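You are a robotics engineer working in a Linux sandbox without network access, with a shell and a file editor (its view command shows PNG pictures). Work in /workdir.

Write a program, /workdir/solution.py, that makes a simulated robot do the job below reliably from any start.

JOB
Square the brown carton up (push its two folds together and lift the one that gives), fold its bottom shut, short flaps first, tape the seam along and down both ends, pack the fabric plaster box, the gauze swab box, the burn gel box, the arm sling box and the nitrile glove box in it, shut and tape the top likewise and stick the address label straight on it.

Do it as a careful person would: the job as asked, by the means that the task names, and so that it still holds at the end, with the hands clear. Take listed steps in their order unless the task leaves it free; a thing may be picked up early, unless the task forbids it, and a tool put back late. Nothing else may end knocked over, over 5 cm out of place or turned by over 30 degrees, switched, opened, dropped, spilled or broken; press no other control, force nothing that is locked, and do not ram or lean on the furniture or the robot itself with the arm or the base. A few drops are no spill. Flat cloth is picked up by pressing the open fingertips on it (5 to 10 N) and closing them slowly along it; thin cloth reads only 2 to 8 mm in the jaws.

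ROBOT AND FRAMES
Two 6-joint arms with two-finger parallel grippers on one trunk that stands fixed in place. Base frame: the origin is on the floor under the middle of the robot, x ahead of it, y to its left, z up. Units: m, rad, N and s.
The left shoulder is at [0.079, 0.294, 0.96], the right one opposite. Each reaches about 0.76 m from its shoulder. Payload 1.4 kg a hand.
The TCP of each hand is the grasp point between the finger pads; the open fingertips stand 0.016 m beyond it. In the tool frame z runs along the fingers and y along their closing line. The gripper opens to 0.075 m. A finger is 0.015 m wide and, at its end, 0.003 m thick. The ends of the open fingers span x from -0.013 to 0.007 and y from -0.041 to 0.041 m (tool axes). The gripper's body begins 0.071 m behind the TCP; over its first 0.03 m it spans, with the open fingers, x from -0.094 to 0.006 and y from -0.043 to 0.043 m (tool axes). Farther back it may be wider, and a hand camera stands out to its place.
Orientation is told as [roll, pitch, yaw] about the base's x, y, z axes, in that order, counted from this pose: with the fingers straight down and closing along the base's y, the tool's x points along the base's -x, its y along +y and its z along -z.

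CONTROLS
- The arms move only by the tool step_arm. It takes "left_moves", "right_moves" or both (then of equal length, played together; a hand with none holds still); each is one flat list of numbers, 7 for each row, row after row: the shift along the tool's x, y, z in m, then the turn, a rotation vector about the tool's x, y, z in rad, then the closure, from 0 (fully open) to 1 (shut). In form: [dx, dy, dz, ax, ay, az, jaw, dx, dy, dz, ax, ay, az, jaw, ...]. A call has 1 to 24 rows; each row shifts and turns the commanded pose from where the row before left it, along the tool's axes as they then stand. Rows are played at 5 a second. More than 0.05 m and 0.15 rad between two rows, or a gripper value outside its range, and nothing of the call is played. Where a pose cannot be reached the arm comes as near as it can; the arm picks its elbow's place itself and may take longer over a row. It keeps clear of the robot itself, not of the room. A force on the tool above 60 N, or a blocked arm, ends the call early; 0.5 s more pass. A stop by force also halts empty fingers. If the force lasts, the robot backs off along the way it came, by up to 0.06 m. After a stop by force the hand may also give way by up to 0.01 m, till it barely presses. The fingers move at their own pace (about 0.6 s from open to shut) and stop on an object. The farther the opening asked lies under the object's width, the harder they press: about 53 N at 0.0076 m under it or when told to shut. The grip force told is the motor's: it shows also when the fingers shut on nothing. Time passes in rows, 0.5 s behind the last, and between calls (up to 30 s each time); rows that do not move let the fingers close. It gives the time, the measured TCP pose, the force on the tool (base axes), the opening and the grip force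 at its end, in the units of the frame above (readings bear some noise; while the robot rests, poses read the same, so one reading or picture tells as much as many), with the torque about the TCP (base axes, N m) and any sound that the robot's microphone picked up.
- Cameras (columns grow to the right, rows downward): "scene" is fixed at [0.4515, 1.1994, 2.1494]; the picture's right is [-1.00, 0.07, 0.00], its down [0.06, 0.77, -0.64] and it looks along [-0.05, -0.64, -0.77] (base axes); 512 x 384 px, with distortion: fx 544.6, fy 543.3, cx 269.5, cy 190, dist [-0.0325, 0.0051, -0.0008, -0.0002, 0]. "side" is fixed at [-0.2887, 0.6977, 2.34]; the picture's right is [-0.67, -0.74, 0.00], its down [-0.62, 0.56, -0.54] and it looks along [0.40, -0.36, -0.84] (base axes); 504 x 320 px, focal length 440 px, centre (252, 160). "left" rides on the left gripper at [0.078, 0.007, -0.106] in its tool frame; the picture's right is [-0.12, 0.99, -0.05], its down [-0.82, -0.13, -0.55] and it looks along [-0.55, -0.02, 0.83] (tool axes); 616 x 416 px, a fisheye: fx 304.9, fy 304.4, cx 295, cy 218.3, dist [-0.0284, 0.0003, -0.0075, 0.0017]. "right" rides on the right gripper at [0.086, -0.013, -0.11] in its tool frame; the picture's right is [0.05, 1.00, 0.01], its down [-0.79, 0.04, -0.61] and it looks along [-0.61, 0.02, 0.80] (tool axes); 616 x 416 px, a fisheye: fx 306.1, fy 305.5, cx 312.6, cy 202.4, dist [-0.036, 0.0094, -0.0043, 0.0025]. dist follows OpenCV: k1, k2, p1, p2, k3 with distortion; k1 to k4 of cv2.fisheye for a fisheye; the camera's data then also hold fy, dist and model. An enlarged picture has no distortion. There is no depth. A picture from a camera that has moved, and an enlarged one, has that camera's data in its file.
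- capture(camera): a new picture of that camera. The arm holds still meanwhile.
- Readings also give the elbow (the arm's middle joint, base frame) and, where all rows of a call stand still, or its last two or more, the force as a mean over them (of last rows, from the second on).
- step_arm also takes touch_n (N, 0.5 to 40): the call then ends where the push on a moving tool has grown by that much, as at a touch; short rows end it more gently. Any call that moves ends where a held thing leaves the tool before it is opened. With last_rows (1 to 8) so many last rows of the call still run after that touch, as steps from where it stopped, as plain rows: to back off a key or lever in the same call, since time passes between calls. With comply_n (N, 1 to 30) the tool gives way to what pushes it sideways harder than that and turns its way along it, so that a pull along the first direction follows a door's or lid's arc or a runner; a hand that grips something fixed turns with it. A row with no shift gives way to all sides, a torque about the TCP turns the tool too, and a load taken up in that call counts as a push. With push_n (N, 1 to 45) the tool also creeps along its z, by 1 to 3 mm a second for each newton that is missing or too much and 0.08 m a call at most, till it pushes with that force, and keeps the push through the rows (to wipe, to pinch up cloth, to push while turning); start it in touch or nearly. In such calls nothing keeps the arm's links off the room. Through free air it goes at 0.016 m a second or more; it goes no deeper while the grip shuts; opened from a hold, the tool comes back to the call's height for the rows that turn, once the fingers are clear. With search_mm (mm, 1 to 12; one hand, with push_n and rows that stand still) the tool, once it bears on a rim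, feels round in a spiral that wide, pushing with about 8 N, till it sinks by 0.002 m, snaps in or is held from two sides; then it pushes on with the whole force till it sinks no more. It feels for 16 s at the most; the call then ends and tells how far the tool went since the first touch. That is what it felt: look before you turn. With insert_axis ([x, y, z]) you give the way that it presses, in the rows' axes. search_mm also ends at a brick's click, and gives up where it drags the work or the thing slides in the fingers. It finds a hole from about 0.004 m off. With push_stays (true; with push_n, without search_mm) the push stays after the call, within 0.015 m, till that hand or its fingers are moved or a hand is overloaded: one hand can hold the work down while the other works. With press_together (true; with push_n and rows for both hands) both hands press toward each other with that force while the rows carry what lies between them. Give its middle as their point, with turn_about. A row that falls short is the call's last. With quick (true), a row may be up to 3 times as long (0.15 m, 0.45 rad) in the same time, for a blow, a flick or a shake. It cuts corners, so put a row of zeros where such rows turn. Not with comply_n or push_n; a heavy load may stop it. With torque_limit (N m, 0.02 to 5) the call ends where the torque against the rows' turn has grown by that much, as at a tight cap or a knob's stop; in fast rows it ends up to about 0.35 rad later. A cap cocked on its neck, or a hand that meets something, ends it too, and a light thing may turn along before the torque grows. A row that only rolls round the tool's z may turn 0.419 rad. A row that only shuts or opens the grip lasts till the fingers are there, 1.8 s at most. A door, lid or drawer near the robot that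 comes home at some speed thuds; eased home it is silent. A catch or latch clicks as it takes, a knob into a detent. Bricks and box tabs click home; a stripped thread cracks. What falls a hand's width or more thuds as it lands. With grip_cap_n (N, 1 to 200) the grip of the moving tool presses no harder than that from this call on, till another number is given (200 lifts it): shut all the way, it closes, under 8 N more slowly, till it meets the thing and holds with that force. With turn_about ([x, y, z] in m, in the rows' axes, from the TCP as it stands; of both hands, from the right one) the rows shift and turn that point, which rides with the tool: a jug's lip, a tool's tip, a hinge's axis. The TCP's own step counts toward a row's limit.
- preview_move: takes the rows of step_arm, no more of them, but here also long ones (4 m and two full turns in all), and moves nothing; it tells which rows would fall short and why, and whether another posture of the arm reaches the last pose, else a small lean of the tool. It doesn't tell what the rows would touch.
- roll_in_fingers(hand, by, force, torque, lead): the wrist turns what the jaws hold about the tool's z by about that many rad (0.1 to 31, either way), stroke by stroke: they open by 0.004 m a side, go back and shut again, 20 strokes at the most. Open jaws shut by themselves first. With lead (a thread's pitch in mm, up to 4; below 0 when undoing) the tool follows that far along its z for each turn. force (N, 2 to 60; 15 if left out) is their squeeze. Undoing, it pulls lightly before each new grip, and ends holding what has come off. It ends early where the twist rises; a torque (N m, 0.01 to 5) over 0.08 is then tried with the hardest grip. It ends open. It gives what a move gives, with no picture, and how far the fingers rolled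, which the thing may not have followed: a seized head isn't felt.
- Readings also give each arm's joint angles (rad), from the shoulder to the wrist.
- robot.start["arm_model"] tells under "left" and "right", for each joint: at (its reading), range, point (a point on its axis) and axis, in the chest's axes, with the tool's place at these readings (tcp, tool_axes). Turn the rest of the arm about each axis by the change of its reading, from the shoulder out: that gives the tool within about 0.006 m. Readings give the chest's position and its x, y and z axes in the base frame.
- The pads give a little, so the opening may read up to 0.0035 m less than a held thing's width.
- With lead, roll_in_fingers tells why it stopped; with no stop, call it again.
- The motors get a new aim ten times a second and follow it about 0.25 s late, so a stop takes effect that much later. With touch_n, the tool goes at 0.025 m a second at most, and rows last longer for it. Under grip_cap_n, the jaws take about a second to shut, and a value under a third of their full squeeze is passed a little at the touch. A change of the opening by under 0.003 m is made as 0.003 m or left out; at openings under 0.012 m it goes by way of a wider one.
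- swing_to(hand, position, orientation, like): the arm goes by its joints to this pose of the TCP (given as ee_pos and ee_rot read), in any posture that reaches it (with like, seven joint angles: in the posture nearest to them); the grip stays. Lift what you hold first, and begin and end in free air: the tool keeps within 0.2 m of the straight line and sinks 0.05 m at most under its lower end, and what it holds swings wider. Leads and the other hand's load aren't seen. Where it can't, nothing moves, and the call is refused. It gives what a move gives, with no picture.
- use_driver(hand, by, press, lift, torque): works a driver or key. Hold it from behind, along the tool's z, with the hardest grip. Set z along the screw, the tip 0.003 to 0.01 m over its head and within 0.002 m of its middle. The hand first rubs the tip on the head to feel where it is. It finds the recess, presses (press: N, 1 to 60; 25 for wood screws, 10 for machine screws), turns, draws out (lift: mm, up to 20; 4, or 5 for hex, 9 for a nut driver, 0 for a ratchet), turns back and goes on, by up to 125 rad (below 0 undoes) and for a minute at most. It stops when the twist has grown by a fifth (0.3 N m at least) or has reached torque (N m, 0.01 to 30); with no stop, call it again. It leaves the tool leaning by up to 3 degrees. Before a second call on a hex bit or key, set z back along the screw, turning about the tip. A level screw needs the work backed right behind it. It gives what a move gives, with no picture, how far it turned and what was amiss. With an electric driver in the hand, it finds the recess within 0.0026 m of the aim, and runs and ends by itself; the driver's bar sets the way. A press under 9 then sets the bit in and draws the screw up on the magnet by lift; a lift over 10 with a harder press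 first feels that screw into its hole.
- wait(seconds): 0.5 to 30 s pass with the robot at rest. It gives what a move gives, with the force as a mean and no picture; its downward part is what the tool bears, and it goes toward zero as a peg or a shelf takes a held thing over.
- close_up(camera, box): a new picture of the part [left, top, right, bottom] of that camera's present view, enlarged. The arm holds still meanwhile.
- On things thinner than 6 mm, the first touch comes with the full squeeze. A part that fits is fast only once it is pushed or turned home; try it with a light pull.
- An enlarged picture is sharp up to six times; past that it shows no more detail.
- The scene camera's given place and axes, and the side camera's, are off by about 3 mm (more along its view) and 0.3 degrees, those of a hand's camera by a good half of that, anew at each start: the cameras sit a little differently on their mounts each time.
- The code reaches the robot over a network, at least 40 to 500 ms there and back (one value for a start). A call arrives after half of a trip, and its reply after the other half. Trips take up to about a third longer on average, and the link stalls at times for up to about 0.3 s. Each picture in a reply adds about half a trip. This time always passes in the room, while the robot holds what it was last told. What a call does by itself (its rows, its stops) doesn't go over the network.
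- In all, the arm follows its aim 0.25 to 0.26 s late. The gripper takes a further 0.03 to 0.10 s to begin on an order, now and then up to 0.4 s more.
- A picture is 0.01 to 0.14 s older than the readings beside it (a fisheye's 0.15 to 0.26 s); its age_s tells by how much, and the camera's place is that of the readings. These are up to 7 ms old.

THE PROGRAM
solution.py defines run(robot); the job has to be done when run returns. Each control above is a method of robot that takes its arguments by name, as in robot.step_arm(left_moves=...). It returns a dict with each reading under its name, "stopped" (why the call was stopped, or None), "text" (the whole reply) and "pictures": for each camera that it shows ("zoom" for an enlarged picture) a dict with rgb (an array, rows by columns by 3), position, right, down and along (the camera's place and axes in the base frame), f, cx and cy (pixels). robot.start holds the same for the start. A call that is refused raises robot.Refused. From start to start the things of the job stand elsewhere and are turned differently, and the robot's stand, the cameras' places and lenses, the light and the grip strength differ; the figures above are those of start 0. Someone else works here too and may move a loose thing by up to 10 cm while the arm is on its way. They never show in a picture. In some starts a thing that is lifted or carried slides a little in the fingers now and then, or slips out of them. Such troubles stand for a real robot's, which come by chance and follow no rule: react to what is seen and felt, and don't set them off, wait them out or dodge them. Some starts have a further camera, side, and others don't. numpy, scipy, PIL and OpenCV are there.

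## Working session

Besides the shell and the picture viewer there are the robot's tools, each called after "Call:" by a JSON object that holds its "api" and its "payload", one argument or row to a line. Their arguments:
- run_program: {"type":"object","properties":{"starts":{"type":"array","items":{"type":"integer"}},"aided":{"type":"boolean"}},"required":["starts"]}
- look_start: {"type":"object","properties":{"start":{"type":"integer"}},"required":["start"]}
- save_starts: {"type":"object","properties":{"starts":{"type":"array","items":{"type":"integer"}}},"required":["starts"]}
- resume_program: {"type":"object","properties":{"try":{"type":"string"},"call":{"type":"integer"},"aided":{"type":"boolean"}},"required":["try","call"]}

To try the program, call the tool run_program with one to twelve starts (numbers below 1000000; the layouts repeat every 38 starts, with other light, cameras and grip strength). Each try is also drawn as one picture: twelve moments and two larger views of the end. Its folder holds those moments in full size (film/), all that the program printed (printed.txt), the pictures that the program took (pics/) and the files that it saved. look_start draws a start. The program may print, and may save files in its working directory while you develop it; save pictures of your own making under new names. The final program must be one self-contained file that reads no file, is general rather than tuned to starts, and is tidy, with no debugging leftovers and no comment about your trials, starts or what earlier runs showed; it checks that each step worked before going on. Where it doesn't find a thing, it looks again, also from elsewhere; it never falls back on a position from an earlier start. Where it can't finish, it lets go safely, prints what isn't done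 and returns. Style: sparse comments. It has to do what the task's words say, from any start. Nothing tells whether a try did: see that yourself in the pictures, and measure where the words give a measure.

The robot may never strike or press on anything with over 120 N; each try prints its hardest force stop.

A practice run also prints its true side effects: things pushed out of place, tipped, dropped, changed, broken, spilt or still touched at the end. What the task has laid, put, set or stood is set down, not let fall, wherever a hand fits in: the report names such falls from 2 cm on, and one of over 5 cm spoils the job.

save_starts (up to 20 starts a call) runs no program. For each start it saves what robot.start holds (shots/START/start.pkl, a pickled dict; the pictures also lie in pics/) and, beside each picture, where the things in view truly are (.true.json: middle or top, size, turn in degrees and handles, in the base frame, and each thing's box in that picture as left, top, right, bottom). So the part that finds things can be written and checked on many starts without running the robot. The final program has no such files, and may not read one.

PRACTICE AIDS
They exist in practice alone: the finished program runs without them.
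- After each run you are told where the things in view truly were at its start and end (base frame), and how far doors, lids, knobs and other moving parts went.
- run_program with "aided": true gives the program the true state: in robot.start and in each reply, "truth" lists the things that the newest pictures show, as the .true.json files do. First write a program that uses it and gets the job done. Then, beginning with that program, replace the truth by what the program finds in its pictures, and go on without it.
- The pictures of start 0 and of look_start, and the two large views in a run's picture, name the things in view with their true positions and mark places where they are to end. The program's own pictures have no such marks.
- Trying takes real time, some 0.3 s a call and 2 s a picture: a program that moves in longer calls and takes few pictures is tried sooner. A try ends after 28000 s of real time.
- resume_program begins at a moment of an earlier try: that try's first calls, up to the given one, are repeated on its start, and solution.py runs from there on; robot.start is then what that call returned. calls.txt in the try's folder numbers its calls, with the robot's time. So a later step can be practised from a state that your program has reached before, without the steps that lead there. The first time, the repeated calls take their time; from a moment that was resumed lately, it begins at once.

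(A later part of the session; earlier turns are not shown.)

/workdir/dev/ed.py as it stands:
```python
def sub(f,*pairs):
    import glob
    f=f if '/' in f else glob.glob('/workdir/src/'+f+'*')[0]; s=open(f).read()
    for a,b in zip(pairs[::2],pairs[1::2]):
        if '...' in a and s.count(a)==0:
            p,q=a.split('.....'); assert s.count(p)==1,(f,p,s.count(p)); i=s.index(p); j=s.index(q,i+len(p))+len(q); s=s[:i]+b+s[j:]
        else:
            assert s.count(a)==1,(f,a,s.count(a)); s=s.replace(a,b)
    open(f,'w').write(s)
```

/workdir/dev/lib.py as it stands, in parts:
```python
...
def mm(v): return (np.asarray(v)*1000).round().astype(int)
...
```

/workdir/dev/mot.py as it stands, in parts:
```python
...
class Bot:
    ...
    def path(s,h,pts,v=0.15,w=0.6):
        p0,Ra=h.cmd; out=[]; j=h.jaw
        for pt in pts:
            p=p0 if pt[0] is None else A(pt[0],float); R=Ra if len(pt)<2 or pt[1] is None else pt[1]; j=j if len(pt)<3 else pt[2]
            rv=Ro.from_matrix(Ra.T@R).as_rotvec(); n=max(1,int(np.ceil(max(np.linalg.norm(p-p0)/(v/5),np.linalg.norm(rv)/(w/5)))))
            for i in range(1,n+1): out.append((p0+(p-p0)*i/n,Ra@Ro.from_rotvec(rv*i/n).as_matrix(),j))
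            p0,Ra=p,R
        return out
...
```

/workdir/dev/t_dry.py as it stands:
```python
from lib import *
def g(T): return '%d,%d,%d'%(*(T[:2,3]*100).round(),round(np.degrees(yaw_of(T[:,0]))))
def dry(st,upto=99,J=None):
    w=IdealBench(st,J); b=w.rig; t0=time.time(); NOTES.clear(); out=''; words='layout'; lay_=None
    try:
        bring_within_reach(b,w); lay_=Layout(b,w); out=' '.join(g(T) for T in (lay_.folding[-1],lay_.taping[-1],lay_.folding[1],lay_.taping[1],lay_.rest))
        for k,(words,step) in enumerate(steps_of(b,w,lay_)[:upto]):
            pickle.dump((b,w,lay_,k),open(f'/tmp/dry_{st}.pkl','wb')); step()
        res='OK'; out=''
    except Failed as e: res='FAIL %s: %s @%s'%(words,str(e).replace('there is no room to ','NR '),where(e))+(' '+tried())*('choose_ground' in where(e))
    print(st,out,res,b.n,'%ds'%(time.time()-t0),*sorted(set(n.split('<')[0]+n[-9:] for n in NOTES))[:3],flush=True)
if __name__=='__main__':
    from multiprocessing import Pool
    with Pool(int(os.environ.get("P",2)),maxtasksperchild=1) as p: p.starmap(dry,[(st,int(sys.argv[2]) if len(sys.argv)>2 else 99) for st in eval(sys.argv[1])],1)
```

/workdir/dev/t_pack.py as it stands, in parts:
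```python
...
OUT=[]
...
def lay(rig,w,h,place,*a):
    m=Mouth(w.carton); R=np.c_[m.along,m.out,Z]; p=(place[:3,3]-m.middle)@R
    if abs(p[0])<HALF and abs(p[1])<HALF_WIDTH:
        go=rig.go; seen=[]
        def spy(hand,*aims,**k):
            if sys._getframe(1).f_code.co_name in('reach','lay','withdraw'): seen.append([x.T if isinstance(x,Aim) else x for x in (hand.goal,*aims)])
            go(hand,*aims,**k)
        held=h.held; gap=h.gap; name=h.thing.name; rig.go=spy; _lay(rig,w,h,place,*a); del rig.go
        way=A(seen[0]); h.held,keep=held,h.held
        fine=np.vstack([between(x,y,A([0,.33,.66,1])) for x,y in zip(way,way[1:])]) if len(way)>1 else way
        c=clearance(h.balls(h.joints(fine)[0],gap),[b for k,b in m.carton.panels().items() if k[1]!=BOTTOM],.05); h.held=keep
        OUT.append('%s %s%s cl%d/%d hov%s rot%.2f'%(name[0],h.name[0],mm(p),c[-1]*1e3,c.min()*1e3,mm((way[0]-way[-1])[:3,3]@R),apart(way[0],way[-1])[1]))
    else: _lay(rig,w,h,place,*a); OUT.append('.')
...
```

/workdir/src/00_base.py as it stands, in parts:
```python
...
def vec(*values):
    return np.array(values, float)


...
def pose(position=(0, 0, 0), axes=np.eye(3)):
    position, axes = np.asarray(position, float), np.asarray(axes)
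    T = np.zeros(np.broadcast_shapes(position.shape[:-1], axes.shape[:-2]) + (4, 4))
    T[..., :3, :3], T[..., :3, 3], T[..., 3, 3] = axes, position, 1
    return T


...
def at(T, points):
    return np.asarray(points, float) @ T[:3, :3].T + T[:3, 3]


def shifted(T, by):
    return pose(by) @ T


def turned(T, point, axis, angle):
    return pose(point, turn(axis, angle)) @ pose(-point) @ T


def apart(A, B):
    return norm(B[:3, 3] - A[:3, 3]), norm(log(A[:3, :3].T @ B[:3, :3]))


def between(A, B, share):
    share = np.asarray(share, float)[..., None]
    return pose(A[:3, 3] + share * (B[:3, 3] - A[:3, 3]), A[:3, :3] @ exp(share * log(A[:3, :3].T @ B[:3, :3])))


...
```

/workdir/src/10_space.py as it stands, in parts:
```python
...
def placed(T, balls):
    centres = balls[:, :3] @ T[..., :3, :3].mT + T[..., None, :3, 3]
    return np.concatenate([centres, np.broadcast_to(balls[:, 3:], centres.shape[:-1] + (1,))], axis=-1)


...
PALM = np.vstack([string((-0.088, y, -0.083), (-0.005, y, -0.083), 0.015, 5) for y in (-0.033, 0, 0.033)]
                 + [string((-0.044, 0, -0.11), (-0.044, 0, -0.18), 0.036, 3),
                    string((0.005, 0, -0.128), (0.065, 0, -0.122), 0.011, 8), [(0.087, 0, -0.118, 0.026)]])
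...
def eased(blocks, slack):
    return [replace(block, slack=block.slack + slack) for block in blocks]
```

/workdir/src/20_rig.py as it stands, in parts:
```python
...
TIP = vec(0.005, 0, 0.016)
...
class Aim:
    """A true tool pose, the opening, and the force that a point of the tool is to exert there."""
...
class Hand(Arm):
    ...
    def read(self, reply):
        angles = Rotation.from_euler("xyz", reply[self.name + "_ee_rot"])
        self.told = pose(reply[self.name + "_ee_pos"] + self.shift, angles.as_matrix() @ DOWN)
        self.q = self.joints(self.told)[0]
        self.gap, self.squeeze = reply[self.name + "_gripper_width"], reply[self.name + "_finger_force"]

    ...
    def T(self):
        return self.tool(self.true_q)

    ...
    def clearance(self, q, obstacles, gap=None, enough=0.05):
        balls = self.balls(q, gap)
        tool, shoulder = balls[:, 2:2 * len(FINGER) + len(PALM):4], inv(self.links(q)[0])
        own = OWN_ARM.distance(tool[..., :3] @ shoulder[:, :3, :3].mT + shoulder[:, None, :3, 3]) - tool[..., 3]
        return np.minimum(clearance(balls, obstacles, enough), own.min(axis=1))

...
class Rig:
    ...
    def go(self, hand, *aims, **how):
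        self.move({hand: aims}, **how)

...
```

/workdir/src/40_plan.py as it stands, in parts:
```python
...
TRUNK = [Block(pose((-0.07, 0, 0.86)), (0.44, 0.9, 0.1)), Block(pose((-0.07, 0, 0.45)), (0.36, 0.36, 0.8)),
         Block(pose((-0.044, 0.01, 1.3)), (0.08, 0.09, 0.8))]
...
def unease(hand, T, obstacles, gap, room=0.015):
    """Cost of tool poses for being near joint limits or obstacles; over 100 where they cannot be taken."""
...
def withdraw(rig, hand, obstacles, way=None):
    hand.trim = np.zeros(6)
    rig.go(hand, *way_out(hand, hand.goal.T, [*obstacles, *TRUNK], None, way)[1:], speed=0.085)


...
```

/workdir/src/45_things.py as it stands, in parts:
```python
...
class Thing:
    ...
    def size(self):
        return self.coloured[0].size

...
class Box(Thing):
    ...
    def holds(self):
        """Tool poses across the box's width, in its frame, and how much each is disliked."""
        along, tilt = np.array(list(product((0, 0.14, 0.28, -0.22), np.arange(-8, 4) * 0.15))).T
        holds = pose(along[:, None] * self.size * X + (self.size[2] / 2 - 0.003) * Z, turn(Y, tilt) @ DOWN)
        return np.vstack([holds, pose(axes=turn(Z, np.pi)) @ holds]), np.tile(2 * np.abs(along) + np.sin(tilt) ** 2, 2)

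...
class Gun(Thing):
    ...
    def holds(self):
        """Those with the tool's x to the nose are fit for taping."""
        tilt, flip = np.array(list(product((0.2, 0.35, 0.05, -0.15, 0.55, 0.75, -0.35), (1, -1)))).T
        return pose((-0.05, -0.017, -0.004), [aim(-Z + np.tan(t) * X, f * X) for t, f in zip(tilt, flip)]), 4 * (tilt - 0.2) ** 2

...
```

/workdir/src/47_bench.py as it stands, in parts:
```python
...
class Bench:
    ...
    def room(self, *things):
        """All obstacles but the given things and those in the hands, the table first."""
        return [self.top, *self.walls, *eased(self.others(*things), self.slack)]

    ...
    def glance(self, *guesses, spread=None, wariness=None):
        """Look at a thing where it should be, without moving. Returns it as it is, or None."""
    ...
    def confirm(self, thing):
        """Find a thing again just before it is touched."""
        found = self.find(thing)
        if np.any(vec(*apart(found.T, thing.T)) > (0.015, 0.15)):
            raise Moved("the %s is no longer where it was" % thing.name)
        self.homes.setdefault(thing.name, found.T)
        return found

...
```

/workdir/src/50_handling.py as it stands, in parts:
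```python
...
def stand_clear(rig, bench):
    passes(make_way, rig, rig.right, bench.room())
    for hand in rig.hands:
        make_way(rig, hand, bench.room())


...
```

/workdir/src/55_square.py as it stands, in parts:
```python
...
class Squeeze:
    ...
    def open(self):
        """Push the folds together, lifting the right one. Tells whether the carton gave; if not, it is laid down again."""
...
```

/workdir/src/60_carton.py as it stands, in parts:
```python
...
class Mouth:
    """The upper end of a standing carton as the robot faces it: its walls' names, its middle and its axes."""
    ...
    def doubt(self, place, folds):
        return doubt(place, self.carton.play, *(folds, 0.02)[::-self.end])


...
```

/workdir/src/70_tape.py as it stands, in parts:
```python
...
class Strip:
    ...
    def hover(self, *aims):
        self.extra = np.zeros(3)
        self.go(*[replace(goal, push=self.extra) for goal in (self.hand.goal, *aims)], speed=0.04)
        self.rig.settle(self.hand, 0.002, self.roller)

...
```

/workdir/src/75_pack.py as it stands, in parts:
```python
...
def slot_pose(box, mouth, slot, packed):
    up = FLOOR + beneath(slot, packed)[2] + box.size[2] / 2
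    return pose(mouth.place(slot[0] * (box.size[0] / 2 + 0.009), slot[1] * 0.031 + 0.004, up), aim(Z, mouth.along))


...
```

```bash
cd /workdir; cat > /tmp/e5.py <<'EOF'
import sys; sys.path.insert(0,'/workdir/dev')
from ed import sub
sub('75','''    lean, lift, yaw = np.array(list(product(slot[1] * vec(0.05, 0.18, 0.3), (0, 0.007, 0.014), (0, -0.15, 0.15)))).T
    places = pose(slot_pose(box, mouth, slot, packed)[:3, 3] + np.outer(0.024 * np.abs(lean) + lift, Z),
''','''    middle = slot_pose(box, mouth, slot, packed)[:3, 3]
    spare = np.clip(0.101 - box.size[0] / 2 - abs((middle - mouth.middle) @ mouth.along), 0, 0.011)
    lean, lift, yaw, shift = np.array(list(product(slot[1] * vec(0.05, 0.18, 0.3), (0, 0.007, 0.014), (0, -0.15, 0.15), (0, spare)))).T
    places = pose(middle + np.outer(0.024 * np.abs(lean) + lift, Z) + np.outer(np.sign(slot[0]) * shift, mouth.along),
''','''        way_in = shifted((places[:, None] @ box.holds()[0])[cost < 100], vec(0.05, 0.09, 0.13)[:, None, None] * Z)
        cost[cost < 100] += np.minimum(unease(hand, way_in, eased(walls, 0.004) + TRUNK, box.size[1], 0.005) / 2, 25).sum(axis=0)
    return places, costs + (5 * np.abs(lean) + 200 * lift)[:, None, None]
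''','''        cost[cost < 100] += entry_cost(hand, (places[:, None] @ box.holds()[0])[cost < 100], walls, box.size[1])
    return places, costs + (5 * np.abs(lean) + 200 * lift + 150 * shift)[:, None, None]
''','''def packing_costs(''','''def entry_cost(hand, T, walls, gap):
    """The way down to a pose should be straight, and the hand's camera clear of the walls, whose creases would catch it."""
    way = shifted(T, vec(0.05, 0.09, 0.13)[:, None, None] * Z)
    snagging = 0.012 - clearance(placed(T, PALM[-1:]), walls, 0.012)
    return np.minimum(unease(hand, way, eased(walls, 0.004) + TRUNK, gap, 0.005) / 2, 25).sum(axis=0) + 45 * (snagging / 0.012) ** 2


def packing_costs(''')
sub('50','''    thing, room = replace(hand.thing, T=place), bench.room()
    hover(rig, hand, place @ hand.hold, room, way=Z)
''','''    thing, room, hold = replace(hand.thing, T=place), bench.room(), hand.hold
    hover(rig, hand, place @ hold, room, way=Z)
''','''        bench.confirm(container)
''','''        bench.confirm(container)
        hand.hold = between(hold, hand.hold, 0.5)  # the hand has as little room in there as the thing
''','''OPEN_WIDTH))
    withdraw(rig, hand, bench.room(), way=Z)


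def shove(''','''OPEN_WIDTH))
    withdraw(rig, hand, bench.room(), way=Z)
    if container and not bench.glance(bench.carton, spread=doubt(0.012), wariness=0):
        unhook(rig, bench, hand, place @ hold)


def unhook(rig, bench, hand, T):
    """Set down a carton that has come up with the hand, and tilt the camera out of it while the fingertips keep it down."""
    tilted = turned(T, at(T, TIP), T[:3, 1], 0.3)
    rig.go(hand, T, Aim(tilted, None, -4 * Z), tilted, speed=0.04, spin=0.2)
    withdraw(rig, hand, bench.room(), way=Z)


def shove(''')
sub('65','''    mouth = Mouth(bench.carton)
    for hand, way in ways.items():
        hover(''','''    mouth = Mouth(bench.carton)
    stand_clear(rig, bench)
    for hand, way in ways.items():
        hover(''')
EOF
python3 /tmp/e5.py; python3 - <<'EOF'
p='/workdir/dev/t_pack.py'; s=open(p).read()
s=s.replace("OUT.append('%s %s%s cl%d/%d hov%s rot%.2f'%(name[0],h.name[0],mm(p),c[-1]*1e3,c.min()*1e3,mm((way[0]-way[-1])[:3,3]@R),apart(way[0],way[-1])[1]))",
"cam=(placed(way,PALM[-1:])[:,0,:3]-m.middle)@R; low=cam[cam[:,2]<.02]; OUT.append('%s %s%s cl%d t%.2f cam%s max%d'%(name[0],h.name[0],mm(p),c.min()*1e3,np.arcsin(way[-1,2,0]),mm(cam[-1]),1e3*np.abs(low[:,0]).max(initial=0)))")
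open(p,'w').write(s)
EOF
ls -la /tmp/p*.pkl; timeout 200 dev/py t_pack.py '[("/tmp/p8.pkl",(0,0,0,0)),("/tmp/p33.pkl",(0.01,0.01,0,0.05))]'
```

```text
-rw-r--r-- 1 agent agent 13076959 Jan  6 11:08 /tmp/p33.pkl
-rw-r--r-- 1 agent agent 13077124 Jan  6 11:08 /tmp/p8.pkl
/tmp/p33.pkl 44,-10,28 b l[-55 35 -78] cl6 t-0.74 cam[77 28 -35] max76 | f r[50 35 -63] cl6 t-0.89 cam[-73 13 -49] max72 | .a l[-47 -27 -78] cl6 t-0.74 cam[76 -20 -35] max75 | g r[0 35 -28] cl6 t0.00 cam[-87 -4 104] max0 | n r[-38 -27 -44] cl7 t0.16 cam[-84 -27 103] max0 51s
/tmp/p8.pkl 49,-3,35 g r[54 35 -71] cl4 t-0.75 cam[-80 3 -32] max79 | n l[-47 -27 -77] cl6 t-0.74 cam[75 -20 -33] max75 | f r[-50 35 -70] cl2 t-0.71 cam[72 24 -30] max75 | .b l[-44 -27 -47] cl8 t-0.91 cam[76 -6 -28] max76 | .a r[0 35 -39] cl9 t0.19 cam[-84 5 105] max0 59s
```

```bash
cd /workdir && ls src dev | head -80 && cat dev/build.sh
```

```text
dev:
__pycache__
an.py
an2.py
ba.py
benches.pkl
benches.py
build.sh
data.py
dry
ed.py
ends.py
final_v1.py.txt
final_v2.py.txt
final_v3.py.txt
final_v4.py.txt
kin.py
layouts.py
lib.py
main.py
mot.py
peek_prog.py
py
rips.py
seq.py
sol
solt
sq.py
t.py
t1.py
t2.py
t3.py
t4.py
t_cal.py
t_cal2.py
t_dry.py
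t_limbs.py
t_map.py
t_pack.py
t_see.py
t_stat.py
t_stat2.py
t_survey.py
t_tape.py
tru
up.py
who
x_fold.py
x_gun.py
x_label.py
x_pack.py
x_short.py
x_sq.py
x_tape.py
x_tape1.py

src:
00_base.py
10_space.py
20_rig.py
30_calib.py
35_fit.py
40_plan.py
42_survey.py
45_things.py
47_bench.py
50_handling.py
55_square.py
60_carton.py
65_flaps.py
70_tape.py
75_pack.py
80_label.py
85_layout.py
90_run.py
#!/bin/sh
cd /workdir; cat src/[0-9]*.py | grep -v 'if DEBUG' > solution.py; python3 -m py_compile solution.py; wc solution.py
```

```bash
cd /workdir && dev/build.sh && awk 'length>150' solution.py | head; cp solution.py dev/final_v5.py.txt; diff dev/final_v4.py.txt solution.py; (time timeout 200 dev/py t_dry.py '[23]') 2>&1 | tail -30
```

```text
  3189  19684 162783 solution.py
1743,1744c1743,1744
<     thing, room = replace(hand.thing, T=place), bench.room()
<     hover(rig, hand, place @ hand.hold, room, way=Z)
---
>     thing, room, hold = replace(hand.thing, T=place), bench.room(), hand.hold
>     hover(rig, hand, place @ hold, room, way=Z)
1747a1748
>         hand.hold = between(hold, hand.hold, 0.5)  # the hand has as little room in there as the thing
1754a1756,1764
>     if container and not bench.glance(bench.carton, spread=doubt(0.012), wariness=0):
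>         unhook(rig, bench, hand, place @ hold)
> 
> 
> def unhook(rig, bench, hand, T):
>     """Set down a carton that has come up with the hand, and tilt the camera out of it while the fingertips keep it down."""
>     tilted = turned(T, at(T, TIP), T[:3, 1], 0.3)
>     rig.go(hand, T, Aim(tilted, None, -4 * Z), tilted, speed=0.04, spin=0.2)
>     withdraw(rig, hand, bench.room(), way=Z)
2408a2419
>     stand_clear(rig, bench)
2794a2806,2812
> def entry_cost(hand, T, walls, gap):
>     """The way down to a pose should be straight, and the hand's camera clear of the walls, whose creases would catch it."""
>     way = shifted(T, vec(0.05, 0.09, 0.13)[:, None, None] * Z)
>     snagging = 0.012 - clearance(placed(T, PALM[-1:]), walls, 0.012)
>     return np.minimum(unease(hand, way, eased(walls, 0.004) + TRUNK, gap, 0.005) / 2, 25).sum(axis=0) + 45 * (snagging / 0.012) ** 2
> 
> 
2797,2798c2815,2818
<     lean, lift, yaw = np.array(list(product(slot[1] * vec(0.05, 0.18, 0.3), (0, 0.007, 0.014), (0, -0.15, 0.15)))).T
<     places = pose(slot_pose(box, mouth, slot, packed)[:3, 3] + np.outer(0.024 * np.abs(lean) + lift, Z),
---
>     middle = slot_pose(box, mouth, slot, packed)[:3, 3]
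>     spare = np.clip(0.101 - box.size[0] / 2 - abs((middle - mouth.middle) @ mouth.along), 0, 0.011)
>     lean, lift, yaw, shift = np.array(list(product(slot[1] * vec(0.05, 0.18, 0.3), (0, 0.007, 0.014), (0, -0.15, 0.15), (0, spare)))).T
>     places = pose(middle + np.outer(0.024 * np.abs(lean) + lift, Z) + np.outer(np.sign(slot[0]) * shift, mouth.along),
2809,2811c2829,2830
<         way_in = shifted((places[:, None] @ box.holds()[0])[cost < 100], vec(0.05, 0.09, 0.13)[:, None, None] * Z)
<         cost[cost < 100] += np.minimum(unease(hand, way_in, eased(walls, 0.004) + TRUNK, box.size[1], 0.005) / 2, 25).sum(axis=0)
<     return places, costs + (5 * np.abs(lean) + 200 * lift)[:, None, None]
---
>         cost[cost < 100] += entry_cost(hand, (places[:, None] @ box.holds()[0])[cost < 100], walls, box.size[1])
>     return places, costs + (5 * np.abs(lean) + 200 * lift + 150 * shift)[:, None, None]
23  OK 743 144s

real	2m25.732s
user	2m24.576s
sys	0m0.933s
```

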